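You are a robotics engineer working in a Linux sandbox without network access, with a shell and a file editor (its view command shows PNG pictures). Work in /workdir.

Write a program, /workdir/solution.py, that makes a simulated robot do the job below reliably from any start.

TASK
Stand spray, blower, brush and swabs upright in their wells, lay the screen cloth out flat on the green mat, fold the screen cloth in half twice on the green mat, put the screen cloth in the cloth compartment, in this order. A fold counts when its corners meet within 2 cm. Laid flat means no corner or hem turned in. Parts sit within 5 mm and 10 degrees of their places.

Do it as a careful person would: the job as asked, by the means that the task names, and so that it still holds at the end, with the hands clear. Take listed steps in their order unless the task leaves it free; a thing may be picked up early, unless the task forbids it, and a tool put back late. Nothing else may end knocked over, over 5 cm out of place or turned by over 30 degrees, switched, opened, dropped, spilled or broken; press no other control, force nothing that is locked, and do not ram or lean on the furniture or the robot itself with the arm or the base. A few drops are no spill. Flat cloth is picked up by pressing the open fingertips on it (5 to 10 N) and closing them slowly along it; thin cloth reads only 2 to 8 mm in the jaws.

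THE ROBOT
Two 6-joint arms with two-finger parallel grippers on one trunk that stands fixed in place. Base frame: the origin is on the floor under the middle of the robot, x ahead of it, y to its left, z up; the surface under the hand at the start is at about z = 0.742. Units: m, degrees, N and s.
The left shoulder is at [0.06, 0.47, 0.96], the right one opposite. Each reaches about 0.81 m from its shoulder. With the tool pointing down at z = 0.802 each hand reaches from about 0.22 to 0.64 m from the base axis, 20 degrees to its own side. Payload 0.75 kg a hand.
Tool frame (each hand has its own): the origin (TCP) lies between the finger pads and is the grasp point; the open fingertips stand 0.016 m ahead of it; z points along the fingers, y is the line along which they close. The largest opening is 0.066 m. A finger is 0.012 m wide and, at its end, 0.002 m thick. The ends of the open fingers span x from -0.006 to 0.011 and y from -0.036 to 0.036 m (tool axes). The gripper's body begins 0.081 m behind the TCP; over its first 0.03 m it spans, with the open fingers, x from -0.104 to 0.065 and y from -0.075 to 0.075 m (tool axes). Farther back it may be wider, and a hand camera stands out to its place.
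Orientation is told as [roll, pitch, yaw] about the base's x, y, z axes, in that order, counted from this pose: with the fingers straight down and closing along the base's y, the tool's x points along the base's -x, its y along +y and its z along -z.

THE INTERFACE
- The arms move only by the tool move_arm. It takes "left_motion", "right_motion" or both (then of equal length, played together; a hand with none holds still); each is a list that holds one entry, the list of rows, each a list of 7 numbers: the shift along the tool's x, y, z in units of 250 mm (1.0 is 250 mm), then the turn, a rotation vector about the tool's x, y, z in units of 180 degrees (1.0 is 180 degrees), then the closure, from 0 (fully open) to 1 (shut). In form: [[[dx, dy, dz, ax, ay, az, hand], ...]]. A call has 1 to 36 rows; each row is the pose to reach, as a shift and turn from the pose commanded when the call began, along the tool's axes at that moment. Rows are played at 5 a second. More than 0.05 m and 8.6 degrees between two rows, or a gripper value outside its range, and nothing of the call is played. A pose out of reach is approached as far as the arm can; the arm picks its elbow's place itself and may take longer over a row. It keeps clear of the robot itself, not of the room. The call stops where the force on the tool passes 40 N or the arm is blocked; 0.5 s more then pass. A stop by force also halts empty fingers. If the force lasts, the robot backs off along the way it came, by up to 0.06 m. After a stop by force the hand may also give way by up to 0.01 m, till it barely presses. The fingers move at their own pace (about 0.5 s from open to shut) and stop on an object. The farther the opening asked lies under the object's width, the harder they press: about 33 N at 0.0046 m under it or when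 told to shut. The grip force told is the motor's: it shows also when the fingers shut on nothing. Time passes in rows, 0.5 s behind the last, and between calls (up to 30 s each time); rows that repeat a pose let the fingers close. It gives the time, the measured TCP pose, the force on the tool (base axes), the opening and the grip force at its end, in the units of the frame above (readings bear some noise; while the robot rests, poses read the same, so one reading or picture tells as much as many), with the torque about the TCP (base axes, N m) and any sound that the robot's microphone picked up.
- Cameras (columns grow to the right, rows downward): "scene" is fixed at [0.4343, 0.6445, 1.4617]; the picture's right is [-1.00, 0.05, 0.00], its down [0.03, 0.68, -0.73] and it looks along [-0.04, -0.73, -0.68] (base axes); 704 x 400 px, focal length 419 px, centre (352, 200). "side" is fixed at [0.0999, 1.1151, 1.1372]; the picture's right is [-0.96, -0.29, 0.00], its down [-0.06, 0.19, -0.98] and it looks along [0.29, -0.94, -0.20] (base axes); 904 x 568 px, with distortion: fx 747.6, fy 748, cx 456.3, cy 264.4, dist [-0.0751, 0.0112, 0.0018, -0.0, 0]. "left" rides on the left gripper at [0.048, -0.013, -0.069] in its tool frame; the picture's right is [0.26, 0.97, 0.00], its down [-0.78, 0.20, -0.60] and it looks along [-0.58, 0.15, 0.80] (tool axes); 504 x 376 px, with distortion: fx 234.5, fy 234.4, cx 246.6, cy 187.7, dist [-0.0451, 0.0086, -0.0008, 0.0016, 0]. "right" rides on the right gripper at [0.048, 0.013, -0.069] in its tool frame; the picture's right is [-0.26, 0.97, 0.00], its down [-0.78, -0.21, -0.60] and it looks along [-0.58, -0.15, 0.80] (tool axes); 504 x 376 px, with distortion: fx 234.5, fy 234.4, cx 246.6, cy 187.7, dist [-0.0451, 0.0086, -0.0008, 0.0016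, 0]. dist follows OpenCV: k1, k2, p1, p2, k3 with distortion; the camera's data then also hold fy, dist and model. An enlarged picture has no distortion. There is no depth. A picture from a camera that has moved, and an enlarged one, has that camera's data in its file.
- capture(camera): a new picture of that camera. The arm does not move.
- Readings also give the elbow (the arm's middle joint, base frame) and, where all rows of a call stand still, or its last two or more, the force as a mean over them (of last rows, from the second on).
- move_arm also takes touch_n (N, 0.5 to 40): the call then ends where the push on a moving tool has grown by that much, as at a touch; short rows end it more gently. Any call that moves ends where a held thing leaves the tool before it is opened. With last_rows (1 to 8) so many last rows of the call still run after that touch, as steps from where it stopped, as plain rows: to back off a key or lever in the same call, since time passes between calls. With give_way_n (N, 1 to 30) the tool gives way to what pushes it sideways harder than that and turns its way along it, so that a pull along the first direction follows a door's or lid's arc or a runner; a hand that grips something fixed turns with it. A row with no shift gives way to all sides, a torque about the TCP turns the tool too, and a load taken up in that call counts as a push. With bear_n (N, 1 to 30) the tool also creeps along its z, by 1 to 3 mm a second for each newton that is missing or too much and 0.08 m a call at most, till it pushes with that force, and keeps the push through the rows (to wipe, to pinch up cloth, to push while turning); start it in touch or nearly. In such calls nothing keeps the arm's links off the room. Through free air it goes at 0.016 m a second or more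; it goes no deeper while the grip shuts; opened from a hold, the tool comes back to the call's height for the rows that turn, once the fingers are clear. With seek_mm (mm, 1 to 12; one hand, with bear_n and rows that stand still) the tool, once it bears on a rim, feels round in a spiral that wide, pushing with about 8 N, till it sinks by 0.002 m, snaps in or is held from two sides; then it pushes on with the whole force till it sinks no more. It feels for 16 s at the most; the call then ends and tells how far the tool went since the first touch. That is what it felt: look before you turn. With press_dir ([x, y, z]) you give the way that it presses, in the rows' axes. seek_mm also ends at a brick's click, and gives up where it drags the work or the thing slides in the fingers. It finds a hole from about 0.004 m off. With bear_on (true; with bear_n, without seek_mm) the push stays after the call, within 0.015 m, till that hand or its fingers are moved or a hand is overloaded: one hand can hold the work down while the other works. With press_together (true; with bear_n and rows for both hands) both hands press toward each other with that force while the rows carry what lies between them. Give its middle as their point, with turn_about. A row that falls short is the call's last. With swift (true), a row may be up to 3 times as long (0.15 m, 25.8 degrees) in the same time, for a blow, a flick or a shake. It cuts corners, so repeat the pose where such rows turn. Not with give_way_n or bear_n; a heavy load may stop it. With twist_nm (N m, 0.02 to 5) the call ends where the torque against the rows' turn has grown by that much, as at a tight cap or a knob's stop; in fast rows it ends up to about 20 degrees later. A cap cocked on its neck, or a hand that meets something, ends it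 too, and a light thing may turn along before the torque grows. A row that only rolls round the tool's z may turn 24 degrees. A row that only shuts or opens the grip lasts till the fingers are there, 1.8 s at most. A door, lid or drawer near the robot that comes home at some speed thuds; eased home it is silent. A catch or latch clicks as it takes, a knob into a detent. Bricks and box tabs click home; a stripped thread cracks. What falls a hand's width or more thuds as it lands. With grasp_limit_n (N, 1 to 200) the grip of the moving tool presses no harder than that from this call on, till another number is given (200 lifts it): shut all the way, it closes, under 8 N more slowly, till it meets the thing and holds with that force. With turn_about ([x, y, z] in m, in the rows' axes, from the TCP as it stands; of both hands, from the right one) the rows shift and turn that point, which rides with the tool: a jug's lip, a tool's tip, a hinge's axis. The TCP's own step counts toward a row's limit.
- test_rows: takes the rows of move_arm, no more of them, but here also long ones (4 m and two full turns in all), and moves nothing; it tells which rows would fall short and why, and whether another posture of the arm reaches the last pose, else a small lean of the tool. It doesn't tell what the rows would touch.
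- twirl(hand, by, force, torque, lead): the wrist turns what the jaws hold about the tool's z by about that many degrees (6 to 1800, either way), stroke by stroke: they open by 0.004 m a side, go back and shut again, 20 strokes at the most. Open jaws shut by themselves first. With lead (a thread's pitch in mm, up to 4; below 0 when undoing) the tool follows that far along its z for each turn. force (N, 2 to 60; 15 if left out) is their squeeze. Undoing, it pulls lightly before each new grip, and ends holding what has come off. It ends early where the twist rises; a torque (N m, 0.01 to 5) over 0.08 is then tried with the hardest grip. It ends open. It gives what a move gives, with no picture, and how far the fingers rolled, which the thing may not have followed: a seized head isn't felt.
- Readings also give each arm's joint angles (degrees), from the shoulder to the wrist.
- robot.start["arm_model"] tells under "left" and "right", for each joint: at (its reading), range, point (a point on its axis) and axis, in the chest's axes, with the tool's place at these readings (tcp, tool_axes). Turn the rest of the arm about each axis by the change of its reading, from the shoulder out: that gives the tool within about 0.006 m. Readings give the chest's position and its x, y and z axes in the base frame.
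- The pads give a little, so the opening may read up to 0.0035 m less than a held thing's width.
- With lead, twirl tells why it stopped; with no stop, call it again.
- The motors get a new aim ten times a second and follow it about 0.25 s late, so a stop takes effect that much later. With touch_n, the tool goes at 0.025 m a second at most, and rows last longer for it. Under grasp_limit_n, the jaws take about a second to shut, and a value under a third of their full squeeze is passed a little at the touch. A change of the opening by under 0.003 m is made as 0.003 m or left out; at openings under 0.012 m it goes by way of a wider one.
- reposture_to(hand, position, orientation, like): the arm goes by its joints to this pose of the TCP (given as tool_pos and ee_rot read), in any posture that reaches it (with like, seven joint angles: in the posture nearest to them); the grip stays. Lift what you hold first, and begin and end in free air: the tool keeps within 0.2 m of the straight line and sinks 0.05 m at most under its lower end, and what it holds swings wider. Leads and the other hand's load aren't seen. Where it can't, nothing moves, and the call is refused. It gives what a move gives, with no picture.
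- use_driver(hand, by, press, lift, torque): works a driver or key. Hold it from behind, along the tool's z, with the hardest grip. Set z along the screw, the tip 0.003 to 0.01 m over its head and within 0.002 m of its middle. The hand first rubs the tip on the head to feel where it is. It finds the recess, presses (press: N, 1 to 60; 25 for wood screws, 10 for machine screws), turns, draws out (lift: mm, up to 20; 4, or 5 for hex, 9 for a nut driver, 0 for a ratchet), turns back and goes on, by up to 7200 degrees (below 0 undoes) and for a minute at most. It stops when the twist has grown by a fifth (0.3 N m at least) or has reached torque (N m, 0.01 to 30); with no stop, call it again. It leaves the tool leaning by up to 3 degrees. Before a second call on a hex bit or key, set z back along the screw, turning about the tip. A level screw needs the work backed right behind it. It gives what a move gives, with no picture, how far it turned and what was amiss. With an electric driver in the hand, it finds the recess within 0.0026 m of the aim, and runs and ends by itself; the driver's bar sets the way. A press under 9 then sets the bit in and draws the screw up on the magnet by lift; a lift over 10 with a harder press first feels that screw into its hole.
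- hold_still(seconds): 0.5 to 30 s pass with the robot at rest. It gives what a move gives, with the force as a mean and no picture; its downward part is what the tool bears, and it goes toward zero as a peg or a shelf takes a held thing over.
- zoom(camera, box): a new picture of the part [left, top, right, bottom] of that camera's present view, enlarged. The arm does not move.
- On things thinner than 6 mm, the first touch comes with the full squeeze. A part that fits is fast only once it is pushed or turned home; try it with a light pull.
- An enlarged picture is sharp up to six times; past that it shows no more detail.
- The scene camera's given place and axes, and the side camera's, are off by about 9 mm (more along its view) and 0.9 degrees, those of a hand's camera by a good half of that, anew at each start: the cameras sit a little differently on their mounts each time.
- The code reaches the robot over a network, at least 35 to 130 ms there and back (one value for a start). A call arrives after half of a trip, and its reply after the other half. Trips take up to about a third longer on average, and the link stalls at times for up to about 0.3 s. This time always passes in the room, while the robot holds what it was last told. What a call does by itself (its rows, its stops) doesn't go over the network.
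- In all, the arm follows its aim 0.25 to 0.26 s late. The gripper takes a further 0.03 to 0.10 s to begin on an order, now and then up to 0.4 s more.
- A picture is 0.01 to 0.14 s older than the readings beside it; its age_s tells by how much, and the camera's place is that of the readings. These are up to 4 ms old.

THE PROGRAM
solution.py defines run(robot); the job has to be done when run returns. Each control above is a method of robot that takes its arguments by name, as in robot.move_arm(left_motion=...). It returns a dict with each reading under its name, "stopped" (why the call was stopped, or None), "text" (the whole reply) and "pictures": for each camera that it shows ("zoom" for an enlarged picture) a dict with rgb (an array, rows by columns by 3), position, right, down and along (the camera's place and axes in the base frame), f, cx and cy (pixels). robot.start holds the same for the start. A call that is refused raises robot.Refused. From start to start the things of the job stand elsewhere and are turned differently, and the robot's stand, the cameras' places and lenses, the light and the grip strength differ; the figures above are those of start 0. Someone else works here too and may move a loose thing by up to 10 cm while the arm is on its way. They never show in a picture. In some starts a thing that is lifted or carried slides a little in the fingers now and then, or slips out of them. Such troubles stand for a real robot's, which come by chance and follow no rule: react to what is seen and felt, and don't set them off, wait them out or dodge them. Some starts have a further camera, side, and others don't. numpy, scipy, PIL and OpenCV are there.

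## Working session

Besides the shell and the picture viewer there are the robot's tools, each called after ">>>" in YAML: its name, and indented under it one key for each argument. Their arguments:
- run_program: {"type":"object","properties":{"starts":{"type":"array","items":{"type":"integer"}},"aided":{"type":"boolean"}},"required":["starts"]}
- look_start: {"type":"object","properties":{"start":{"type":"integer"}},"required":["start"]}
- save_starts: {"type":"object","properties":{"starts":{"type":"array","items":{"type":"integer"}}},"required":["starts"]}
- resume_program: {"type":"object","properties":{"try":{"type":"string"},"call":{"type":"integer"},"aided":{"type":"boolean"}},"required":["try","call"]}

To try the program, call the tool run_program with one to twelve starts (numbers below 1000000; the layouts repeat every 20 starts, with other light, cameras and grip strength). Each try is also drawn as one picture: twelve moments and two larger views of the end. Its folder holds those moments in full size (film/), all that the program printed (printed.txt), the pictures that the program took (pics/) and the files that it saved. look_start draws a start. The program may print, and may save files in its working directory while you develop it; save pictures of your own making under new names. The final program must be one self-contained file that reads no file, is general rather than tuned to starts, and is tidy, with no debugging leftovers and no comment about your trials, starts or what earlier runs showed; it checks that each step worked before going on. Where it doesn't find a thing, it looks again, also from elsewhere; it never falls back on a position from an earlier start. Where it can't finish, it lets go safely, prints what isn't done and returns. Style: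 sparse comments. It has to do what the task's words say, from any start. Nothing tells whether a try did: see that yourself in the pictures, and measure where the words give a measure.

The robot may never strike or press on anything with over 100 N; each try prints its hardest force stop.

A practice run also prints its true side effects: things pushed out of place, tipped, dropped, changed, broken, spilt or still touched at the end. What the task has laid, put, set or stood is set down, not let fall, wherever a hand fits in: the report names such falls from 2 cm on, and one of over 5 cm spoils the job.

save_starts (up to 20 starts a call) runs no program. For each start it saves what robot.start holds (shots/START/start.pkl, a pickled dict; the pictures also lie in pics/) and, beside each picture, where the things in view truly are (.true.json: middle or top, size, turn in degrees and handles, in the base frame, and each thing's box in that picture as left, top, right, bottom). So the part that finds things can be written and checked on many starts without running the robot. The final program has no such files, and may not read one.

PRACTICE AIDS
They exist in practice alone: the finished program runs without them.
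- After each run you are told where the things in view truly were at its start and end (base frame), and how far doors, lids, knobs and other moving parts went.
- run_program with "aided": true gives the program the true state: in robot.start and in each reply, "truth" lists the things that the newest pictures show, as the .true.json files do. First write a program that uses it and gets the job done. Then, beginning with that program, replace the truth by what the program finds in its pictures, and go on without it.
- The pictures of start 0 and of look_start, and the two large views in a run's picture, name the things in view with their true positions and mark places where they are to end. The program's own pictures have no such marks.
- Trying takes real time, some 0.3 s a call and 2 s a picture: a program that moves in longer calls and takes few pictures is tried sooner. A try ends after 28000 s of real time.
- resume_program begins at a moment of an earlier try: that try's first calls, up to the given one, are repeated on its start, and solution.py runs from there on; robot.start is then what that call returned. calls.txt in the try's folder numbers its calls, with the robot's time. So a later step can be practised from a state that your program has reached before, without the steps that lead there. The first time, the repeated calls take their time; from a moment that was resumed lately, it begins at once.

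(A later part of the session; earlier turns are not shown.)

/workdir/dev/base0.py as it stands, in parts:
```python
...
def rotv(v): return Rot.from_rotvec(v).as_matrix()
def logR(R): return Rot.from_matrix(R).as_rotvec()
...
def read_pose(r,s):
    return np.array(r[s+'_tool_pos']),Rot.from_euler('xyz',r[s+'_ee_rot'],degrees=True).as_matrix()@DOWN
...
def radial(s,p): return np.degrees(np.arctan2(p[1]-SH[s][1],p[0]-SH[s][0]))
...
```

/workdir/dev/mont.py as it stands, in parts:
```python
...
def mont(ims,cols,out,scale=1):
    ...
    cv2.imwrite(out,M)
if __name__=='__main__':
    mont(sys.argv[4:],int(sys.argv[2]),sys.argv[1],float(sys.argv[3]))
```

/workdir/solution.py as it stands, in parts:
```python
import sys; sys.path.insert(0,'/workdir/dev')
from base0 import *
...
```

>>> run_program:
  starts: [0,2,5,8]

```text
start 0: the program ran to its end; ended at 375 s after 292 calls; force stops 0; side effects: none; picture: runs/003_start0/film.png
truly, at the start (base frame, m): spray bottle middle [0.667, 0.201, 0.799], turned -78.0 degrees; air blower middle [0.616, 0.315, 0.802], turned 141.0 degrees; dust brush middle [0.564, 0.133, 0.795], turned -72.0 degrees; swab tube middle [0.46, 0.172, 0.784], turned -87.0 degrees; screen cloth middle [0.347, 0.143, 0.762], its own corners [[0.318, 0.245, 0.741], [0.346, 0.139, 0.741], [0.427, 0.106, 0.752], [0.297, 0.167, 0.741]], 21% lying open; green mat top [0.46, -0.12, 0.742], turned 90.0 degrees; cloth compartment top [0.386, -0.455, 0.744], turned -90.0 degrees; network lead middle [0.376, 0.45, 0.743]; network plug middle [0.512, 0.421, 0.747], turned -90.0 degrees; kit case middle [0.42, -0.455, 0.754], turned -90.0 degrees; network plug middle [0.512, 0.479, 0.747], turned -90.0 degrees; sound plug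 middle [0.513, 0.546, 0.745], turned -90.0 degrees; sound lead middle [0.376, 0.575, 0.743]
truly, at the end (base frame, m): spray bottle middle [0.667, 0.201, 0.799], turned -78.0 degrees; air blower middle [0.616, 0.315, 0.802], turned 141.0 degrees; dust brush middle [0.564, 0.133, 0.795], turned -72.0 degrees; swab tube middle [0.46, 0.172, 0.784], turned -87.0 degrees; screen cloth middle [0.347, 0.143, 0.762], its own corners [[0.318, 0.245, 0.741], [0.346, 0.139, 0.741], [0.427, 0.106, 0.752], [0.297, 0.167, 0.741]], 21% lying open; green mat top [0.46, -0.12, 0.742], turned 90.0 degrees; cloth compartment top [0.386, -0.455, 0.744], turned -90.0 degrees; network lead middle [0.376, 0.45, 0.743]; kit case middle [0.42, -0.455, 0.754], turned -90.0 degrees; sound lead middle [0.376, 0.575, 0.743]; network plug middle [0.512, 0.421, 0.747], turned -90.0 degrees; network plug middle [0.512, 0.479, 0.747], turned -90.0 degrees; sound plug middle [0.513, 0.546, 0.745], turned -90.0 degrees; sound plug middle [0.513, 0.604, 0.745], turned -90.0 degrees; video plug middle [0.51, 0.671, 0.746], turned -90.0 degrees

start 2: the program ran to its end; ended at 382 s after 292 calls; force stops 0; side effects: none; picture: runs/003_start2/film.png
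truly, at the start (base frame, m): spray bottle middle [0.622, 0.301, 0.799], turned -46.0 degrees; air blower middle [0.555, 0.181, 0.802], turned -169.0 degrees; dust brush middle [0.467, 0.151, 0.795], turned -76.0 degrees; swab tube middle [0.473, 0.258, 0.784], turned -111.0 degrees; screen cloth middle [0.406, 0.124, 0.761], its own corners [[0.362, 0.216, 0.741], [0.391, 0.118, 0.741], [0.504, 0.02, 0.743], [0.357, 0.138, 0.741]], 22% lying open; green mat top [0.46, -0.12, 0.742], turned 90.0 degrees; cloth compartment top [0.386, -0.455, 0.744], turned -90.0 degrees; sound lead middle [0.376, 0.575, 0.743]; video plug middle [0.511, 0.671, 0.746], turned -90.0 degrees; sound plug middle [0.513, 0.604, 0.745], turned -90.0 degrees; sound plug middle [0.513, 0.546, 0.745], turned -90.0 degrees; network lead middle [0.376, 0.45, 0.743]; kit case middle [0.42, -0.455, 0.754], turned -90.0 degrees; network plug middle [0.512, 0.479, 0.747], turned -90.0 degrees; network plug middle [0.512, 0.421, 0.747], turned -90.0 degrees
truly, at the end (base frame, m): spray bottle middle [0.622, 0.301, 0.799], turned -46.0 degrees; air blower middle [0.555, 0.181, 0.802], turned -169.0 degrees; dust brush middle [0.467, 0.151, 0.795], turned -76.0 degrees; swab tube middle [0.473, 0.258, 0.784], turned -111.0 degrees; screen cloth middle [0.406, 0.124, 0.761], its own corners [[0.362, 0.216, 0.741], [0.391, 0.118, 0.741], [0.504, 0.02, 0.743], [0.357, 0.138, 0.741]], 22% lying open; green mat top [0.46, -0.12, 0.742], turned 90.0 degrees; cloth compartment top [0.386, -0.455, 0.744], turned -90.0 degrees; network lead middle [0.376, 0.45, 0.743]; kit case middle [0.42, -0.455, 0.754], turned -90.0 degrees; sound lead middle [0.376, 0.575, 0.743]; network plug middle [0.512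, 0.421, 0.747], turned -90.0 degrees; network plug middle [0.512, 0.479, 0.747], turned -90.0 degrees; sound plug middle [0.513, 0.546, 0.745], turned -90.0 degrees; sound plug middle [0.513, 0.604, 0.745], turned -90.0 degrees; video plug middle [0.511, 0.671, 0.746], turned -90.0 degrees

start 5: the program ran to its end; ended at 382 s after 292 calls; force stops 0; side effects: none; picture: runs/003_start5/film.png
truly, at the start (base frame, m): spray bottle middle [0.608, 0.289, 0.799], turned -21.0 degrees; air blower middle [0.385, 0.338, 0.802], turned -163.0 degrees; dust brush middle [0.471, 0.133, 0.795], turned -77.0 degrees; swab tube middle [0.618, 0.217, 0.784], turned -69.0 degrees; screen cloth middle [0.353, 0.117, 0.76], its own corners [[0.288, 0.214, 0.741], [0.345, 0.133, 0.741], [0.463, 0.035, 0.743], [0.346, 0.149, 0.782]], 20% lying open; green mat top [0.46, -0.12, 0.742], turned 90.0 degrees; cloth compartment top [0.386, -0.455, 0.744], turned -90.0 degrees; network plug middle [0.512, 0.421, 0.747], turned -90.0 degrees; network lead middle [0.376, 0.45, 0.743]; network plug middle [0.512, 0.479, 0.747], turned -90.0 degrees; sound plug middle [0.513, 0.546, 0.745], turned -90.0 degrees; sound lead middle [0.376, 0.575, 0.743]
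truly, at the end (base frame, m): spray bottle middle [0.608, 0.289, 0.799], turned -21.0 degrees; air blower middle [0.385, 0.338, 0.802], turned -163.0 degrees; dust brush middle [0.471, 0.133, 0.795], turned -77.0 degrees; swab tube middle [0.618, 0.217, 0.784], turned -69.0 degrees; screen cloth middle [0.353, 0.117, 0.76], its own corners [[0.288, 0.214, 0.741], [0.345, 0.133, 0.741], [0.463, 0.035, 0.743], [0.346, 0.149, 0.782]], 20% lying open; green mat top [0.46, -0.12, 0.742], turned 90.0 degrees; cloth compartment top [0.386, -0.455, 0.744], turned -90.0 degrees; network lead middle [0.376, 0.45, 0.743]; kit case middle [0.42, -0.455, 0.754], turned -90.0 degrees; sound lead middle [0.376, 0.575, 0.743]; network plug middle [0.512, 0.421, 0.747], turned -90.0 degrees; network plug middle [0.512, 0.479, 0.747], turned -90.0 degrees; sound plug middle [0.513, 0.546, 0.745], turned -90.0 degrees; sound plug middle [0.513, 0.604, 0.745], turned -90.0 degrees; video plug middle [0.511, 0.671, 0.746], turned -90.0 degrees

start 8: the program ran to its end; ended at 386 s after 292 calls; force stops 0; side effects: none; picture: runs/003_start8/film.png
truly, at the start (base frame, m): spray bottle middle [0.529, 0.25, 0.799], turned 21.0 degrees; air blower middle [0.437, 0.358, 0.802], turned 87.0 degrees; dust brush middle [0.542, 0.117, 0.795], turned -76.0 degrees; swab tube middle [0.477, 0.109, 0.784], turned -175.0 degrees; screen cloth middle [0.305, 0.168, 0.761], its own corners [[0.322, 0.279, 0.745], [0.31, 0.159, 0.741], [0.4, 0.09, 0.741], [0.287, 0.235, 0.78]], 20% lying open; green mat top [0.46, -0.12, 0.742], turned 90.0 degrees; cloth compartment top [0.386, -0.455, 0.744], turned -90.0 degrees; sound lead middle [0.376, 0.575, 0.743];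 video plug middle [0.511, 0.671, 0.746], turned -90.0 degrees; sound plug middle [0.513, 0.604, 0.745], turned -90.0 degrees; sound plug middle [0.513, 0.546, 0.745], turned -90.0 degrees; network lead middle [0.376, 0.45, 0.743]; network plug middle [0.512, 0.479, 0.747], turned -90.0 degrees; network plug middle [0.512, 0.421, 0.747], turned -90.0 degrees
truly, at the end (base frame, m): spray bottle middle [0.529, 0.25, 0.799], turned 21.0 degrees; air blower middle [0.437, 0.358, 0.802], turned 87.0 degrees; dust brush middle [0.542, 0.117, 0.795], turned -76.0 degrees; swab tube middle [0.477, 0.109, 0.784], turned -175.0 degrees; screen cloth middle [0.305, 0.168, 0.761], its own corners [[0.322, 0.279, 0.745], [0.31, 0.159, 0.741], [0.4, 0.09, 0.741], [0.287, 0.235, 0.78]], 20% lying open; green mat top [0.46, -0.12, 0.742], turned 90.0 degrees; cloth compartment top [0.386, -0.455, 0.744], turned -90.0 degrees; network lead middle [0.376, 0.45, 0.743]; kit case middle [0.42, -0.455, 0.754], turned -90.0 degrees; sound lead middle [0.376, 0.575, 0.743]; network plug middle [0.512, 0.421, 0.747], turned -90.0 degrees; network plug middle [0.512, 0.479, 0.747], turned -90.0 degrees; sound plug middle [0.513, 0.546, 0.745], turned -90.0 degrees; sound plug middle [0.513, 0.604, 0.745], turned -90.0 degrees
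```

```bash
cd /workdir; ls runs; cat runs/*_start2/printed.txt | head
```

```text
002_start0
003_start0
003_start2
003_start5
003_start8
```

```bash
cd /workdir; cat > dev/cam0.py <<'E'
import numpy as np, cv2
from base0 import *
def camR(p): 
    M=np.array([p['right'],p['down'],p['along']]).T
    u,_,v=np.linalg.svd(M); return u@v
def proj(p,X,pos=None,R=None):
    pos=p['position'] if pos is None else pos; R=camR(p) if R is None else R
    c=(np.atleast_2d(X)-pos)@R; z=np.maximum(c[:,2],1e-3); x=c[:,0]/z; y=c[:,1]/z
    if 'dist' in p:
        k1,k2,p1,p2,k3=p['dist']; r=np.minimum(x*x+y*y,4); s=1+r*(k1+r*(k2+r*k3))
        x,y=x*s+2*p1*x*y+p2*(r+2*x*x),y*s+p1*(r+2*y*y)+2*p2*x*y
    return np.c_[p['f']*x+p['cx'],p.get('fy',p['f'])*y+p['cy']]
E
cat > dev/t1.py <<'E'
import sys; sys.path.insert(0,'dev')
from cam0 import *; from mont import mont
D=pickle.load(open('runs/003_start2/cal.pkl','rb'))
C=np.array([[.272,-.318,.742],[.648,-.318,.742],[.648,.078,.742],[.272,.078,.742]])
X=np.concatenate([np.linspace(C[i],C[(i+1)%4],40) for i in range(4)])
ims=[]
for L in D['log'][0:6]+D['log'][36:42]:
    im=L['pic']['rgb'][...,::-1].copy()
    for u in proj(L['pic'],X): cv2.circle(im,tuple(int(v) for v in np.clip(u,-1e4,1e4)),1,(0,0,255),-1)
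    ims.append(im)
mont(ims,4,'view/a.png',.8)
for L in D['log'][:10]+D['log'][36:46]:
    p,R=read_pose(L['r'],L['h']); p0,R0=read_pose(L['r0'],L['h'])
    print(L['h'],np.round((p0-L['cmd'][0])*1e3,1),np.round((p-L['cmd'][0])*1e3,1),np.round(np.degrees(logR(R@L['cmd'][1].T)),1),L['r'][L['h']+'_joint angles'],L['r'][L['h']+'_mean force'])
E
python3 dev/t1.py
```

```text
right [-3.1 -1.3  3.2] [-2.6 -0.8  2.9] [ 0.6  0.1 -0.4] [14.9, 19.7, 0.0, 87.6, -0.3, 59.7, -98.7] [-15.76, -4.72, -2.79]
right [-0.2 -4.7  1.8] [-1.1 -3.3  1.7] [-0.  -0.6 -0.2] [60.5, 10.2, 0.0, 95.0, -0.8, 76.3, 58.2] [-6.58, -13.38, -4.01]
right [-2.3  1.5 -2.8] [-1.7  0.7 -1.8] [ 0.2  0.2 -0.1] [37.0, -10.6, 0.0, 100.1, 1.8, 78.2, -31.6] [-5.65, -2.78, -8.5]
right [ 1.1  1.9 -1.1] [ 1.2  0.8 -1.6] [0.6 0.6 0.1] [13.0, -25.9, 0.0, 114.8, -3.5, 74.7, -39.7] [10.7, 4.12, 6.83]
right [-1.5 -3.7  2.3] [-1.3 -2.9  2.4] [ 0.5  0.  -0.4] [32.8, 24.8, 0.0, 55.1, 0.5, 92.2, -41.5] [-15.61, -10.92, -8.54]
right [ 2.9  0.2 -2.5] [ 2.   0.1 -2.9] [-0.6  0.2 -0. ] [56.8, -17.7, 0.0, 117.3, -6.5, 51.3, 47.3] [8.29, 10.45, 4.65]
right [-2.7 -1.3  6.2] [-1.9 -2.1  4.6] [ 0.1 -0.3  0.2] [31.2, -3.5, 0.0, 103.9, 4.8, 58.8, -24.4] [-7.26, -3.35, -0.8]
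right [ 1.   1.5 -2.7] [ 1.   1.  -2.8] [0.5 0.9 0. ] [12.6, -3.6, 0.0, 105.7, -10.6, 48.9, -48.8] [10.77, 2.78, 4.17]
right [ 0.4 -4.8  2.2] [ 0.1 -3.7  2. ] [ 0.2 -0.9  0.1] [56.3, 2.6, 0.0, 96.3, 0.1, 87.5, 35.2] [-6.97, -11.87, -6.21]
right [-3.9 -2.   2.2] [-3.2 -1.9  2. ] [-0. -0.  0.] [44.6, 11.6, 0.0, 78.9, -0.6, 55.8, 89.7] [-11.44, -11.39, -5.67]
left [-1.4  1.9 -2.5] [-1.4  1.4 -2.4] [ 1.1 -0.1  0.5] [27.1, 8.9, 0.0, 94.0, -4.0, 94.1, -57.8] [-10.89, 6.3, -4.99]
left [-3.4  6.5 -7.6] [-2.9  5.1 -7.9] [1.7 0.3 0.2] [43.0, 10.3, 0.0, 103.6, 5.4, 41.3, -39.5] [-9.33, 8.85, -0.42]
left [ 2.3 -1.1 -6.8] [ 2.1 -0.5 -7. ] [1.2 0.5 0. ] [29.6, -8.6, 0.0, 121.3, 1.0, 59.3, -59.7] [10.4, -7.12, -0.71]
left [-0.4  3.8 -4.3] [-0.2  3.4 -4.3] [ 1.2 -0.2  0.4] [42.6, 25.6, 0.0, 76.7, 1.7, 95.1, -34.2] [-12.87, 12.43, -4.36]
left [-2.4 -0.5 -4.5] [-2.2 -0.5 -4.3] [1.2 0.1 0.2] [25.1, 21.1, 0.0, 61.8, 0.0, 91.2, -71.1] [-17.78, 7.53, -9.52]
left [ 1.4  0.3 -9.9] [  1.3   0.5 -10.8] [1.5 0.6 0.3] [31.5, 19.8, 0.0, 73.6, -10.3, 60.5, -58.1] [10.37, -6.04, 5.73]
left [ 2.7  2.1 -0.7] [ 1.7  2.4 -1.5] [ 0.8 -0.8 -0.1] [58.9, 9.6, 0.0, 91.5, -2.3, 74.9, 19.7] [1.43, -1.18, 4.0]
left [  0.1  -1.3 -16.7] [  0.1  -1.4 -17. ] [ 2.4  0.9 -0. ] [49.6, 5.2, 0.0, 97.7, -3.2, 47.4, -7.6] [9.97, -12.13, 3.33]
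left [  2.2   5.3 -12.2] [  2.1   4.4 -12.6] [ 1.9 -0.3 -0.2] [64.6, 39.1, 0.0, 59.5, -1.5, 68.6, 30.4] [-9.38, 21.07, -3.78]
left [  2.9  -4.6 -15.4] [  2.2  -3.7 -15.8] [ 2.1  0.7 -0. ] [45.5, 2.5, 0.0, 92.3, 4.0, 64.5, -51.5] [9.99, -11.56, 3.33]
```

View /workdir/view/a.png

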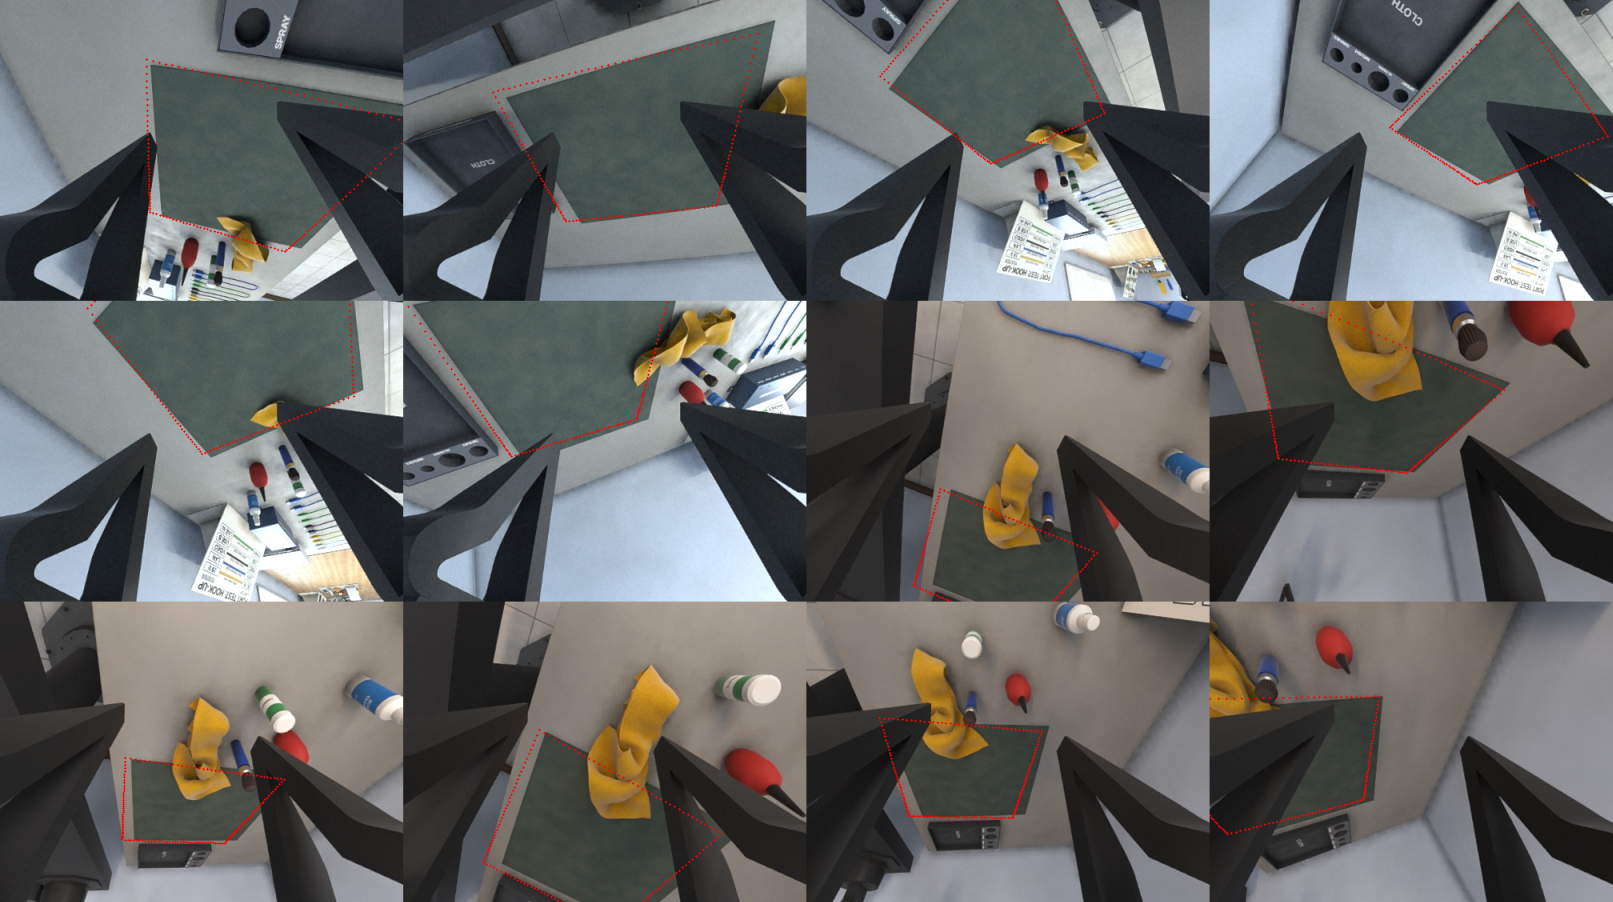

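```bash
cd /workdir; cat > dev/fit0.py <<'E'
import sys; sys.path.insert(0,'/workdir/dev')
from cam0 import *
from scipy.optimize import least_squares
from scipy.ndimage import map_coordinates, gaussian_filter
J=[0,1,3,4,5,6]
def fk(M,q):
    "returns tcp,R,points,axes (base frame)"
    R=np.eye(3); t=np.zeros(3); P=[];A=[]
    for k,j in enumerate(J):
        a=np.array(M['axis'][j]); a=a/np.linalg.norm(a); c=np.array(M['point'][j])+[0,0,.96]
        P.append(R@c+t);A.append(R@a)
        r=rotv(a*np.radians(q[k]-M['at'][j]))
        t=t+R@(c-r@c); R=R@r
    return R@(np.array(M['tcp'])+[0,0,.96])+t,R@np.array(M['tool_axes']).T,np.array(P),np.array(A)
C=np.array([[.272,-.318,.742],[.648,-.318,.742],[.648,.078,.742],[.272,.078,.742]])
def edges(pic,pos,R,C,W):
    rgb=pic['rgb'].astype(float); L=np.log(gaussian_filter(rgb,(1,1,0))+3); gr=L[...,1]-(L[...,0]+L[...,2])/2; lum=rgb.mean(2)
    out=[]; s=np.arange(-W-7,W+7.1,.5); cen=C.mean(0)
    for i in range(4):
        a,b=C[i].copy(),C[(i+1)%4].copy(); m=(a+b)/2-cen
        if (pos-a)@m>0: a[2]=b[2]=.740
        X=np.linspace(a,b,60)[2:-2]; X=X[((X-pos)@R[:,2])>.45*np.linalg.norm(X-pos,axis=1)]
        if len(X)==0: continue
        u=proj(pic,X,pos,R); t=proj(pic,X+(b-a)*1e-3,pos,R)-u; t/=np.linalg.norm(t,axis=1)[:,None]; n=np.c_[t[:,1],-t[:,0]]
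        n*=np.sign(((proj(pic,X+m*1e-3,pos,R)-u)*n).sum(1))[:,None]
        for x,uu,nn in zip(X,u,n):
            q=uu+s[:,None]*nn
            l=map_coordinates(lum,q.T[::-1],order=1,cval=np.nan); g=map_coordinates(gr,q.T[::-1],order=1,cval=np.nan)
            best=None
            for k in range(14,len(s)-14):
                d=l[k+2]-l[k-2]
                if not d>6: continue
                li,lo=l[k-12:k-5].mean(),l[k+6:k+12].mean()
                if lo>1.35*li and g[k-12:k-5].mean()-g[k+6:k+12].mean()>.06 and g[k+6:k+12].mean()<.06 and abs(l[k+6]-l[k+12])<.25*(lo-li) and (best is None or d>best[0]): best=(d,k,li,lo)
            if best:
                _,k,li,lo=best; w=np.diff(l[k-5:k+6]).clip(0)**2; o=(w*(s[k-5:k+5]+.25)).sum()/w.sum()
                out.append(np.r_[x,uu+o*nn,nn,i])
    return np.array(out).reshape(-1,8)
def res(pic,pos,R,E): return ((proj(pic,E[:,:3],pos,R)-E[:,3:5])*E[:,5:7]).sum(1)
def pnp(pic):
    pos,R=pic['position'].copy(),camR(pic); p0,R0=pos,R
    x=np.zeros(6)
    for W in (25,8,3):
        E=edges(pic,pos,R,C,W)
        if len(E)<10: return None
        f=lambda x:np.r_[res(pic,p0+x[:3],rotv(x[3:])@R0,E),x[:3]/.03,x[3:]/.1]
        o=least_squares(f,x,loss='soft_l1',f_scale=.5); x=o.x; pos,R=p0+x[:3],rotv(x[3:])@R0
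    r=res(pic,pos,R,E); 
    return dict(E=E[abs(r)<1],pos=pos,R=R,sd=np.sqrt(np.diag(np.linalg.inv(o.jac.T@o.jac)))*.5,rms=np.sqrt(np.mean(r[abs(r)<1]**2)))
if __name__=='__main__':
  for st in (0,2,5,8):
    D=pickle.load(open(f'runs/003_start{st}/cal.pkl','rb'))
    e=[]
    for L in D['log']:
        h=L['h'];q=np.array(L['r'][h+'_joint angles'])[J]; p,R,_,_=fk(D['start']['arm_model'][h],q); pr,Rr=read_pose(L['r'],h)
        e.append(np.r_[(p-pr)*1e3,np.degrees(logR(R@Rr.T))]); L['fit']=pnp(L['pic']); L['pic']=dict(L['pic'],rgb=None)
    print(st,'fk-read',np.round(np.std(e,0),2),np.round(np.abs(e).max(0),2),'rms',np.median([L['fit']['rms'] for L in D['log'] if L['fit']]),np.median([len(L['fit']['E']) for L in D['log'] if L['fit']]))
    pickle.dump(D,open(f'dev/cal{st}.pkl','wb'))
    if st==2:
      for L in D['log'][:14]+D['log'][36:50]:
        F=L['fit']
        if F: print(L['h'],np.round((F['pos']-L['pic']['position'])*1e3,1),np.round(np.degrees(logR(F['R']@camR(L['pic']).T)),1),np.round(F['sd'][:3].max()*1e3,1),np.round(F['rms'],2))
E
python3 dev/fit0.py
```

```text
0 fk-read [0.25 0.22 0.34 0.05 0.05 0.05] [0.56 0.54 0.91 0.12 0.12 0.12] rms 0.1014632833091583 120.5
2 fk-read [0.23 0.2  0.3  0.04 0.05 0.05] [0.59 0.53 0.89 0.14 0.11 0.14] rms 0.0948266174156793 122.0
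right [ 5.9  0.8 -1. ] [ 0.6  1.1 -3.8] 1.0 0.14
right [ 1.2 -5.2 -1.2] [-1.   0.4 -3.9] 0.8 0.11
right [ 6.  -4.1 -2. ] [-0.1  1.5 -3.7] 1.8 0.08
right [ 2.5 -2.4 -3.5] [ 1.   0.8 -3.7] 1.7 0.09
right [ 3.2 -3.6 -1.6] [-0.2  1.  -3.8] 1.4 0.1
right [ 2.4 -5.  -5.2] [ 0.3  1.9 -3.4] 1.5 0.08
right [ 3.6 -4.9 -3.1] [ 0.5  1.8 -3.5] 1.5 0.1
right [-1.  -0.8 -1. ] [ 1.5  0.3 -3.7] 12.6 0.09
right [ 2.6 -5.2 -0.9] [-1.2  0.2 -3.8] 0.9 0.12
right [-2.4 -0.7 -5.8] [ 0.7  2.1 -3.2] 2.8 0.1
right [ 2.  -2.6 -1.8] [ 0.8  2.2 -3.3] 14.6 0.11
right [ 5.6 -0.1  1.1] [ 0.8  1.4 -3.7] 3.1 0.09
right [ 0.3 -4.3 -3.9] [-0.3  1.4 -3.7] 0.8 0.08
right [ 1.8 -6.   0.2] [-0.6 -0.2 -3.8] 15.0 0.16
left [  4.7   0.4 -12.7] [-2.7  1.1 -3.9] 3.0 0.09
left [ 8.1  0.9 -5.4] [ 0.1 -1.2 -3.4] 1.5 0.08
left [ 9.  -1.2 -6.8] [-0.7 -0.1 -4. ] 1.4 0.07
left [ 6.6  3.1 -9.2] [-2.5  1.6 -4. ] 1.5 0.1
left [ 8.5 -1.6 -8.2] [-0.9  0.1 -4.6] 2.0 0.11
left [ 6.2  0.3 -2.6] [ 1.  -0.2 -3.8] 8.2 0.12
left [ 5.5  5.4 -7.2] [-0.9  0.7 -4.3] 1.8 0.08
left [ 8.   2.9 -6.2] [ 0.5 -1.  -3.6] 0.9 0.08
left [ 6.2  6.8 -7. ] [-0.5  0.1 -4.3] 1.0 0.09
left [ 8.1 -1.4 -6.9] [-0.3 -0.9 -4.1] 1.2 0.1
left [ 3.8 -0.8 -6. ] [ 1.2 -1.5 -3.3] 6.9 0.09
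left [ 7.3  0.4 -6. ] [-0.2 -0.6 -4.1] 2.3 0.09
left [ 7.5 -0.4 -8.7] [-1.3  0.1 -4.6] 2.6 0.1
left [ 5.7 -3.1 -8.7] [-1.3  0.2 -4. ] 1.7 0.11
5 fk-read [0.2  0.25 0.32 0.04 0.05 0.05] [0.51 0.6  0.69 0.1  0.14 0.1 ] rms 0.08227908185197774 123.5
8 fk-read [0.22 0.25 0.3  0.04 0.05 0.06] [0.48 0.56 0.87 0.11 0.11 0.12] rms 0.10337665826091674 116.5
```

```bash
cd /workdir; cat > dev/fit1.py <<'E'
import sys; sys.path.insert(0,'/workdir/dev')
from fit0 import *
np.set_printoptions(linewidth=200,suppress=True,precision=2)
def feats(M,q):
    p,R,P,A=fk(M,q)
    # gravity torque on each joint from point masses
    pts=[(1,(P[1]+P[2])/2,.8),(2,P[2]*.5+P[3]*.5,.35),(3,(P[3]+P[4])/2,.4),(4,(P[4]+P[5])/2,.12),(5,p-R[:,2]*.095-R[:,0]*.01,.55)]
    tau=np.array([sum(np.cross(x-P[j],[0,0,-9.81*m])@A[j] for k,x,m in pts if k>=j) for j in range(6)])
    return tau
def prep(D,h):
    M=D['start']['arm_model'][h]; out=[]
    for L in D['log']:
        if L['h']!=h or not L['fit']: continue
        q=np.array(L['r'][h+'_joint angles'])[J]; p,R,P,A=fk(M,q); pr,Rr=read_pose(L['r'],h)
        # joint error cmd-read through jacobian
        Jm=np.vstack([np.cross(A,p-P).T,A.T]); e=np.linalg.solve(Jm,np.r_[L['cmd'][0]-pr,logR(L['cmd'][1]@Rr.T)])
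        out.append(dict(q=q,P=P,A=A,tau=feats(M,q),pic=L['pic'],E=L['fit']['E'],F=L['fit'],e=np.degrees(e),pr=pr,Rr=Rr,Jm=Jm))
    return out
def pose(S,d,m):
    R=np.eye(3);t=np.zeros(3)
    for j in range(6):
        r=rotv(S['A'][j]*np.radians(d[j])); t=t+R@(S['P'][j]-r@S['P'][j]); R=R@r
    Rc=camR(S['pic']); 
    return R@(S['pic']['position']+S['Rr']@m[:3]*1e-3)+t,R@rotv(S['Rr']@np.radians(m[3:]))@Rc
def fit(SS,terms,show=True):
    n=len(terms)
    def dd(S,x): return sum(x[6+6*i:12+6*i]*f(S) for i,(f,_) in enumerate(terms))
    def f(x):
        r=[res(S['pic'],*pose(S,dd(S,x),x[:6]),S['E'][::3]) for S in SS]
        return np.r_[np.concatenate(r),x[:3]/5,x[3:6]/.5,np.concatenate([x[6+6*i:12+6*i]/s for i,(_,s) in enumerate(terms)])]
    o=least_squares(f,np.zeros(6+6*n)); x=o.x
    err=[]
    for S in SS:
        p,R=pose(S,dd(S,x),x[:6])
        if S['F']['sd'][:3].max()<.003: err.append(np.r_[(S['F']['pos']-p)*1e3,np.degrees(logR(S['F']['R']@R.T))])
    print('  rms px',np.sqrt(np.mean(o.fun**2)).round(2),'pose err',np.std(err,0),'mount',x[:6])
    if show:
        for i in range(n): print('     ',x[6+6*i:12+6*i])
    return x
if __name__=='__main__':
  for st in (0,2,5,8):
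    D=pickle.load(open(f'dev/cal{st}.pkl','rb'))
    for h in ('right','left'):
        SS=prep(D,h); print(st,h,len(SS))
        one=(lambda S:np.ones(6),3); tau=(lambda S:S['tau'],2); sg=(lambda S:np.tanh(S['tau']/.02),1); ee=(lambda S:np.tanh(S['e']/.1),1)
        fit(SS,[one]); fit(SS,[one,tau]); fit(SS,[one,tau,ee],st==0)
E
python3 dev/fit1.py
```

```text
0 right 36
  rms px 0.63 pose err [1.5  1.53 4.39 0.19 0.5  0.09] mount [-4.89  1.65 -0.68 -0.01 -0.21  0.03]
      [ 0.07  0.78 -0.82 -0.99  1.43  2.09]
  rms px 0.52 pose err [1.52 1.46 4.4  0.12 0.52 0.09] mount [-3.92  1.92 -1.94  0.05 -0.33 -0.01]
      [ 0.08  1.49 -1.46 -0.99  1.4   2.16]
      [ 0.   -0.07  0.14 -0.96 -0.43 -0.4 ]
  rms px 0.47 pose err [1.41 1.35 4.33 0.13 0.51 0.09] mount [-3.77  2.4  -0.6   0.12 -0.3  -0.03]
      [ 0.12  1.26 -1.36 -1.01  1.45  2.19]
      [ 0.   -0.05  0.12 -0.54 -0.21  0.1 ]
      [ 0.05 -0.01 -0.   -0.06 -0.01  0.01]
0 left 36
  rms px 0.62 pose err [1.07 0.85 2.03 0.1  0.12 0.08] mount [-3.85  8.24 -1.4  -0.39 -0.03 -0.15]
      [ 1.28  1.27 -0.48 -4.41  0.28  0.11]
  rms px 0.48 pose err [0.78 1.02 1.45 0.11 0.09 0.09] mount [-2.94  6.85 -0.66 -0.55 -0.13 -0.02]
      [ 1.32  1.99 -1.86 -4.45  0.57  0.29]
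      [ 0.   -0.08  0.27 -0.39  0.02 -0.57]
  rms px 0.43 pose err [0.67 1.09 1.43 0.14 0.11 0.08] mount [-2.74  6.21  0.39 -0.59 -0.07 -0.01]
      [ 1.35  1.89 -1.68 -4.45  0.64  0.35]
      [-0.   -0.07  0.19 -0.05  0.26  1.12]
      [-0.04 -0.01 -0.   -0.11  0.   -0.03]
2 right 36
  rms px 0.68 pose err [1.14 1.36 1.42 0.21 0.09 0.06] mount [-0.2  -7.31 -0.88 -0.    0.23  0.34]
      [-0.21  0.46 -0.44  0.01  0.98  3.44]
  rms px 0.57 pose err [0.94 1.12 1.21 0.11 0.11 0.06] mount [ 1.16 -7.35 -2.68  0.02  0.08  0.35]
      [-0.23  1.38 -1.35  0.04  0.94  3.41]
      [ 0.   -0.08  0.21 -1.27 -0.66 -1.  ]
  rms px 0.5 pose err [0.88 1.05 1.12 0.11 0.09 0.08] mount [ 1.38 -6.81 -1.03  0.12  0.12  0.34]
2 left 36
  rms px 0.3 pose err [1.08 0.72 0.76 0.05 0.1  0.04] mount [0.08 4.43 4.11 0.17 0.   0.14]
      [-0.48  0.26 -0.01  1.39 -0.49 -4.87]
  rms px 0.29 pose err [1.01 0.61 0.75 0.06 0.09 0.04] mount [-0.19  4.69  4.66  0.21  0.01  0.14]
      [-0.48  0.03 -0.37  1.38 -0.54 -4.87]
      [ 0.    0.01  0.15  0.27 -0.07 -0.64]
  rms px 0.28 pose err [1.03 0.63 0.76 0.05 0.09 0.04] mount [-0.06  4.59  4.44  0.2   0.    0.13]
5 right 36
  rms px 0.43 pose err [0.96 0.77 0.92 0.09 0.08 0.03] mount [ 1.06 -4.78  6.17 -0.4   0.04  0.05]
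      [ 0.63  0.07  0.14 -1.11 -0.9   2.23]
  rms px 0.36 pose err [0.98 0.75 0.75 0.09 0.09 0.05] mount [ 1.16 -4.76  6.31 -0.4   0.    0.14]
      [ 0.62 -0.02 -0.22 -1.11 -0.98  2.14]
      [ 0.    0.01  0.15  0.22 -0.22  1.91]
  rms px 0.35 pose err [0.98 0.73 0.74 0.09 0.09 0.07] mount [ 1.13 -4.82  6.29 -0.4   0.03  0.11]
5 left 36
  rms px 0.33 pose err [0.84 0.72 0.98 0.04 0.07 0.03] mount [-6.43  2.82  7.59 -0.67 -0.41  0.05]
      [-0.58  0.38 -0.33  1.41  0.63 -1.24]
  rms px 0.3 pose err [0.85 0.72 0.9  0.05 0.08 0.03] mount [-6.3   2.81  7.87 -0.67 -0.46  0.01]
      [-0.57  0.51 -1.23  1.39  0.72 -1.27]
      [ 0.   -0.02  0.25  0.22 -0.21 -1.15]
  rms px 0.29 pose err [0.83 0.7  0.86 0.05 0.07 0.04] mount [-6.4   2.65  8.23 -0.66 -0.42  0.  ]
8 right 36
  rms px 0.59 pose err [0.98 1.28 2.01 0.2  0.13 0.06] mount [-2.99 -1.3  -3.26 -0.53  0.27 -0.05]
      [-1.02  0.16 -0.05  2.25  0.75 -0.71]
  rms px 0.55 pose err [0.87 1.19 1.9  0.13 0.16 0.04] mount [-2.35 -1.21 -4.38 -0.51  0.19 -0.06]
      [-1.01  0.65 -0.51  2.25  0.73 -0.69]
      [-0.   -0.04  0.11 -0.62 -0.39  1.15]
  rms px 0.52 pose err [0.85 1.16 1.81 0.15 0.15 0.04] mount [-2.51 -1.14 -3.65 -0.49  0.2  -0.04]
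8 left 36
  rms px 0.55 pose err [1.08 0.89 0.9  0.08 0.06 0.04] mount [ 2.3   3.05 -2.38  0.15  0.13 -0.17]
      [ 1.37  0.65 -0.69 -3.3  -0.97  2.73]
  rms px 0.54 pose err [1.02 0.87 0.81 0.08 0.08 0.04] mount [ 1.98  2.91 -1.05  0.12  0.14 -0.16]
      [ 1.39  0.43 -0.96 -3.3  -0.93  2.75]
      [-0.    0.    0.11  0.47  0.17  0.56]
  rms px 0.53 pose err [1.01 0.9  0.82 0.09 0.08 0.04] mount [ 2.14  2.8  -1.3   0.11  0.11 -0.16]
```

```bash
cd /workdir; cat > dev/fit2.py <<'E'
import sys; sys.path.insert(0,'/workdir/dev')
from fit1 import *
# linearised study
def lin(SS,x0):
    out=[]
    for S in SS:
        E=S['E'][::2]
        f=lambda y:res(S['pic'],*(lambda p,R:(p+y[12:15]*1e-3,rotv(np.radians(y[15:18]))@R))(*pose(S,x0[6:12]+y[6:12],x0[:6]+y[:6])),E)
        r=f(np.zeros(18)); Jm=np.array([(f(np.eye(18)[i]*.01)-r)/.01 for i in range(18)]).T
        out.append((r,Jm))
    return out
def solve(SS,LL,terms,ex=None):
    A=[];b=[];pri=[5]*3+[.5]*3
    for S,(r,Jm) in zip(SS,LL):
        cols=[Jm[:,:6]]+[Jm[:,6:12]*f(S) for f,_ in terms]
        if ex: cols.append(Jm[:,12:18]@ex(S))
        A.append(np.hstack(cols)); b.append(-r)
    A=np.vstack(A);b=np.concatenate(b)
    for _,s in terms: pri+=[s]*6
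    pri+=[2]*(A.shape[1]-len(pri))
    x=np.linalg.solve(A.T@A+np.diag(1/np.array(pri)**2),A.T@b)
    return np.sqrt(np.mean((A@x-b)**2)),x
one=(lambda S:np.ones(6),3); tau=(lambda S:S['tau'],.5); ee=(lambda S:np.tanh(S['e']/.1),1); el=(lambda S:S['e'],1)
sg=lambda w:(lambda S:np.tanh(S['tau']/w),1)
sn=lambda k:(lambda S:np.sin(k*np.radians(S['q'])),1); cs=lambda k:(lambda S:np.cos(k*np.radians(S['q'])),1)
base=lambda S:np.vstack([np.eye(3),np.zeros((3,3))])
def links(S):
    P=S['P']; v=[P[2]-P[1],P[4]-P[2]]
    return np.array([np.r_[a/np.linalg.norm(a),0,0,0] for a in v]).T
tests={'one':([one],None),'tau':([one,tau],None),'tau sg.02':([one,tau,sg(.02)],None),'tau sg.1':([one,tau,sg(.1)],None),'tau ee':([one,tau,ee],None),'tau el':([one,tau,el],None),'tau s1':([one,tau,sn(1),cs(1)],None),'tau s2':([one,tau,sn(2),cs(2)],None),'tau base':([one,tau],base),'tau links':([one,tau],links),'tau ee s1':([one,tau,ee,sn(1),cs(1)],None),'all':([one,tau,ee,sg(.02),sn(1),cs(1),sn(2),cs(2)],base)}
R={k:[] for k in tests}; X={k:[] for k in tests}
for st in (0,2,5,8):
    D=pickle.load(open(f'dev/cal{st}.pkl','rb'))
    for h in ('right','left'):
        SS=prep(D,h); x0=fit(SS,[one],False); LL=lin(SS,x0)
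        print([round(float(np.sqrt(np.mean(r**2))),1) for r,_ in LL])
        for k,(t,ex) in tests.items():
            r,x=solve(SS,LL,t,ex); R[k].append(r); X[k].append(x)
for k in R: print(k.ljust(12),np.array(R[k]))
for k in ('tau sg.02','tau ee','tau base'): print(k); print(np.array(X[k])[:,12:])
E
python3 dev/fit2.py | grep -v 'rms px'
```

```text
[0.7, 0.5, 0.5, 0.6, 0.4, 0.8, 0.8, 0.7, 0.3, 0.7, 0.8, 1.2, 0.5, 0.7, 0.5, 0.5, 0.5, 0.8, 0.8, 0.7, 0.4, 0.4, 1.2, 0.9, 1.0, 0.6, 0.9, 0.5, 0.7, 0.4, 0.9, 0.6, 0.3, 0.6, 0.5, 0.6]
[0.6, 0.4, 0.3, 0.7, 0.6, 0.4, 0.4, 0.7, 0.8, 0.8, 1.0, 0.5, 0.5, 0.5, 0.6, 0.5, 0.2, 0.6, 0.2, 0.9, 0.7, 0.6, 0.7, 0.3, 0.4, 1.1, 0.7, 1.0, 0.5, 0.4, 0.4, 0.5, 0.5, 0.7, 0.7, 0.5]
[0.9, 0.5, 0.5, 0.7, 0.4, 0.9, 0.9, 0.8, 0.5, 0.9, 0.6, 1.3, 0.7, 0.5, 0.4, 0.4, 0.6, 0.9, 0.9, 0.6, 0.3, 0.4, 0.3, 0.8, 1.0, 0.6, 1.0, 0.5, 0.9, 0.5, 0.9, 0.6, 0.4, 0.7, 0.4, 0.7]
[0.2, 0.2, 0.3, 0.2, 0.3, 0.4, 0.2, 0.2, 0.4, 0.3, 0.4, 0.2, 0.4, 0.2, 0.5, 0.3, 0.3, 0.3, 0.2, 0.3, 0.3, 0.3, 0.3, 0.2, 0.3, 0.4, 0.2, 0.4, 0.2, 0.3, 0.2, 0.3, 0.2, 0.2, 0.4, 0.3]
[0.5, 0.3, 0.3, 0.3, 0.4, 0.2, 0.4, 0.7, 0.2, 0.5, 0.6, 0.5, 0.3, 0.9, 0.2, 0.4, 0.3, 0.4, 0.3, 0.6, 0.3, 0.3, 0.5, 0.3, 0.6, 0.7, 0.6, 0.3, 0.6, 0.2, 0.3, 0.3, 0.2, 0.4, 0.8, 0.5]
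[0.3, 0.2, 0.3, 0.3, 0.3, 0.3, 0.2, 0.2, 0.5, 0.5, 0.5, 0.3, 0.2, 0.4, 0.3, 0.5, 0.2, 0.3, 0.2, 0.5, 0.4, 0.2, 0.3, 0.2, 0.3, 0.5, 0.4, 0.3, 0.2, 0.3, 0.2, 0.3, 0.3, 0.2, 0.3, 0.3]
[0.6, 0.4, 0.5, 0.8, 0.4, 0.7, 0.7, 3.0, 0.4, 0.7, 0.5, 0.8, 0.6, 0.4, 0.5, 0.6, 0.4, 0.6, 0.7, 0.5, 0.5, 0.4, 0.4, 0.8, 0.8, 0.6, 0.7, 0.6, 0.7, 0.4, 0.9, 0.6, 0.4, 0.5, 0.7, 0.5]
[0.4, 0.2, 0.2, 0.5, 0.4, 0.3, 0.4, 0.4, 0.5, 0.5, 0.5, 0.4, 0.5, 0.3, 0.4, 0.5, 0.3, 0.4, 0.3, 0.5, 3.1, 0.3, 0.2, 0.3, 0.3, 0.7, 0.5, 0.6, 0.2, 0.2, 0.4, 0.4, 0.2, 0.2, 0.2, 0.4]
one          [0.67 0.62 0.68 0.3  0.43 0.32 0.7  0.58]
tau          [0.56 0.47 0.57 0.28 0.37 0.29 0.66 0.57]
tau sg.02    [0.55 0.45 0.56 0.28 0.36 0.29 0.65 0.57]
tau sg.1     [0.55 0.47 0.56 0.28 0.36 0.29 0.65 0.57]
tau ee       [0.51 0.43 0.5  0.27 0.35 0.28 0.64 0.56]
tau el       [0.46 0.4  0.44 0.27 0.35 0.26 0.64 0.57]
tau s1       [0.38 0.31 0.35 0.17 0.27 0.18 0.54 0.49]
tau s2       [0.4  0.31 0.37 0.18 0.28 0.19 0.54 0.49]
tau base     [0.35 0.31 0.32 0.23 0.26 0.23 0.53 0.47]
tau links    [0.56 0.45 0.57 0.24 0.32 0.25 0.63 0.57]
tau ee s1    [0.37 0.31 0.33 0.17 0.26 0.17 0.53 0.49]
all          [0.28 0.25 0.22 0.15 0.15 0.14 0.42 0.44]
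tau sg.02
[[ 0.   -0.07  0.14 -0.26 -0.47  0.08  0.    0.07 -0.06 -0.05  0.02 -0.04]
 [ 0.   -0.08  0.27  1.07  0.06 -0.03  0.    0.08 -0.15 -0.1  -0.04  0.03]
 [ 0.   -0.08  0.2  -0.7  -0.64  0.13  0.    0.09 -0.09 -0.03  0.02 -0.07]
 [ 0.    0.01  0.15  0.37 -0.05 -0.05  0.   -0.02 -0.04 -0.01 -0.02 -0.02]
 [ 0.    0.01  0.15  0.24 -0.09  0.09  0.   -0.01 -0.04  0.   -0.03  0.07]
 [ 0.   -0.02  0.24  0.32 -0.17 -0.02  0.    0.01 -0.08 -0.01  0.   -0.05]
 [ 0.   -0.04  0.1  -0.   -0.38  0.1   0.    0.04 -0.04 -0.07  0.    0.08]
 [ 0.    0.    0.1   0.65  0.16 -0.02  0.   -0.02 -0.03 -0.02 -0.01  0.02]]
tau ee
[[ 0.   -0.06  0.12 -0.43 -0.18 -0.    0.06  0.    0.   -0.06 -0.01  0.02]
 [ 0.   -0.07  0.19  0.04  0.25  0.18 -0.04 -0.01 -0.   -0.1   0.   -0.03]
 [ 0.   -0.07  0.16 -0.62 -0.27  0.08  0.06  0.01 -0.01 -0.1  -0.02  0.03]
 [ 0.    0.01  0.16  0.1  -0.03 -0.21 -0.   -0.   -0.01 -0.    0.02  0.06]
 [ 0.    0.01  0.16  0.15 -0.22  0.45 -0.01 -0.   -0.01 -0.02 -0.01 -0.06]
 [ 0.   -0.01  0.2   0.3  -0.12 -0.05  0.   -0.   -0.01 -0.03 -0.02  0.  ]
 [ 0.   -0.04  0.13 -0.21 -0.35  0.18  0.01  0.01  0.01 -0.05 -0.02 -0.01]
 [ 0.   -0.    0.15  0.47 -0.11 -0.01 -0.01  0.02 -0.02  0.   -0.04 -0.01]]
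tau base
[[ 0.    0.05  0.12  0.13 -0.24 -0.14  6.24  2.47 -2.16]
 [ 0.    0.03  0.18 -0.04 -0.36  0.14  7.   -5.6  -3.36]
 [ 0.    0.05  0.14  0.1  -0.31 -0.16  6.47  2.95 -1.51]
 [ 0.    0.05  0.08  0.06 -0.35 -0.16  2.62 -1.35 -4.54]
 [ 0.    0.04  0.12  0.1  -0.33  0.13 -0.72  3.17 -2.38]
 [ 0.    0.03  0.16  0.05 -0.5  -0.13  3.07 -2.16 -5.29]
 [ 0.    0.05  0.09  0.   -0.25  0.45  5.9   0.19 -1.97]
 [ 0.    0.05  0.09  0.3  -0.38 -0.22 -1.75 -6.74 -4.44]]
```

```bash
cd /workdir; cat > dev/fit3.py <<'E'
import sys; sys.path.insert(0,'/workdir/dev')
from fit1 import *
def ik(M,p,R,q):
    q=q.copy()
    for _ in range(10):
        p1,R1,P,A=fk(M,q); q+=np.degrees(np.linalg.solve(np.vstack([np.cross(A,p1-P).T,A.T]),np.r_[p-p1,logR(R@R1.T)]))
    return q
for st in (0,2,5,8):
    D=pickle.load(open(f'dev/cal{st}.pkl','rb'))
    for h in ('right','left'):
        M=D['start']['arm_model'][h]; LL=[L for L in D['log'] if L['h']==h]; rows=[]
        for a,L in zip(LL,LL[1:]):
            p,R=L['cmd']; m=(a['cmd'][0]+p)/2; Rm=ori(radial(h,m),20,0); m=m+[0,0,.03]
            q=np.array(L['r'][h+'_joint angles'])[J]; qc=ik(M,p,R,q); qb=ik(M,p+.15*(m-p),R@rotv(.15*logR(R.T@Rm)),q)
            qr=ik(M,*read_pose(L['r'],h),q); qr0=ik(M,*read_pose(L['r0'],h),q)
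            rows.append(np.c_[qc-qr,np.tanh((qc-qb)/.3),feats(M,q),qc-qr0])
        rows=np.array(rows); o=[]
        for j in range(6):
            A=np.c_[np.ones(len(rows)),rows[:,j,1],rows[:,j,2]-rows[:,j,2].mean()]; x=np.linalg.lstsq(A,rows[:,j,0],rcond=1e-3)[0]; o.append(np.r_[x,np.std(A@x-rows[:,j,0]),rows[:,j,2].mean()])
        print(st,h); print(np.array(o).T[:5 if st==0 else 4])
E
python3 dev/fit3.py
```

```text
0 right
[[-0.03 -0.16 -0.04 -0.03  0.   -0.1 ]
 [ 0.04  0.82  0.33  0.3   0.23  0.05]
 [ 0.   -0.12 -0.3   3.63  0.19 -4.16]
 [ 0.22  0.24  0.25  0.39  0.21  0.3 ]
 [ 0.    5.04  3.24  0.01  0.15 -0.  ]]
0 left
[[-0.08 -0.36 -0.09  0.02 -0.09 -0.01]
 [ 0.08  0.8   0.35  0.19  0.09  0.06]
 [ 0.   -0.08  0.47  4.34 -1.28 -7.25]
 [ 0.14  0.49  0.35  0.27  0.27  0.29]
 [ 0.    5.64  3.42 -0.02  0.2  -0.01]]
2 right
[[-0.03 -0.17  0.02 -0.08 -0.14 -0.07]
 [ 0.12  0.86  0.45  0.38  0.27  0.04]
 [ 0.   -0.07 -0.27  2.19  0.35 -1.35]
 [ 0.24  0.31  0.27  0.36  0.21  0.42]]
2 left
[[-0.34 -1.27 -0.28  1.26 -0.07 -0.65]
 [ 0.15  0.88  0.39  0.29  0.06  0.12]
 [ 0.   -0.2   0.15 -0.23 -1.35 12.14]
 [ 0.16  0.45  0.37  0.28  0.26  0.36]]
5 right
[[ 0.06 -0.14 -0.06 -0.31  0.02  0.1 ]
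 [ 0.07  0.81  0.32  0.33  0.16  0.03]
 [ 0.   -0.07 -0.36  3.7   0.25 -2.78]
 [ 0.26  0.29  0.26  0.4   0.21  0.35]]
5 left
[[-0.12 -0.32 -0.14  0.31  0.05 -0.17]
 [ 0.13  0.85  0.34  0.45  0.08  0.11]
 [ 0.   -0.07  0.07  4.67 -1.25 -3.16]
 [ 0.17  0.48  0.25  0.29  0.19  0.32]]
8 right
[[ 0.12 -0.17 -0.1  -0.57  0.03  0.24]
 [ 0.1   0.77  0.34  0.39  0.26  0.12]
 [ 0.   -0.06 -0.42  2.39  0.64 -5.83]
 [ 0.23  0.24  0.25  0.35  0.16  0.28]]
8 left
[[-0.34 -1.22 -0.32  1.21 -0.11 -0.56]
 [ 0.2   0.82  0.44  0.29  0.2   0.28]
 [ 0.   -0.12 -0.28 -2.2  -0.66  8.61]
 [ 0.14  0.47  0.24  0.27  0.21  0.39]]
```

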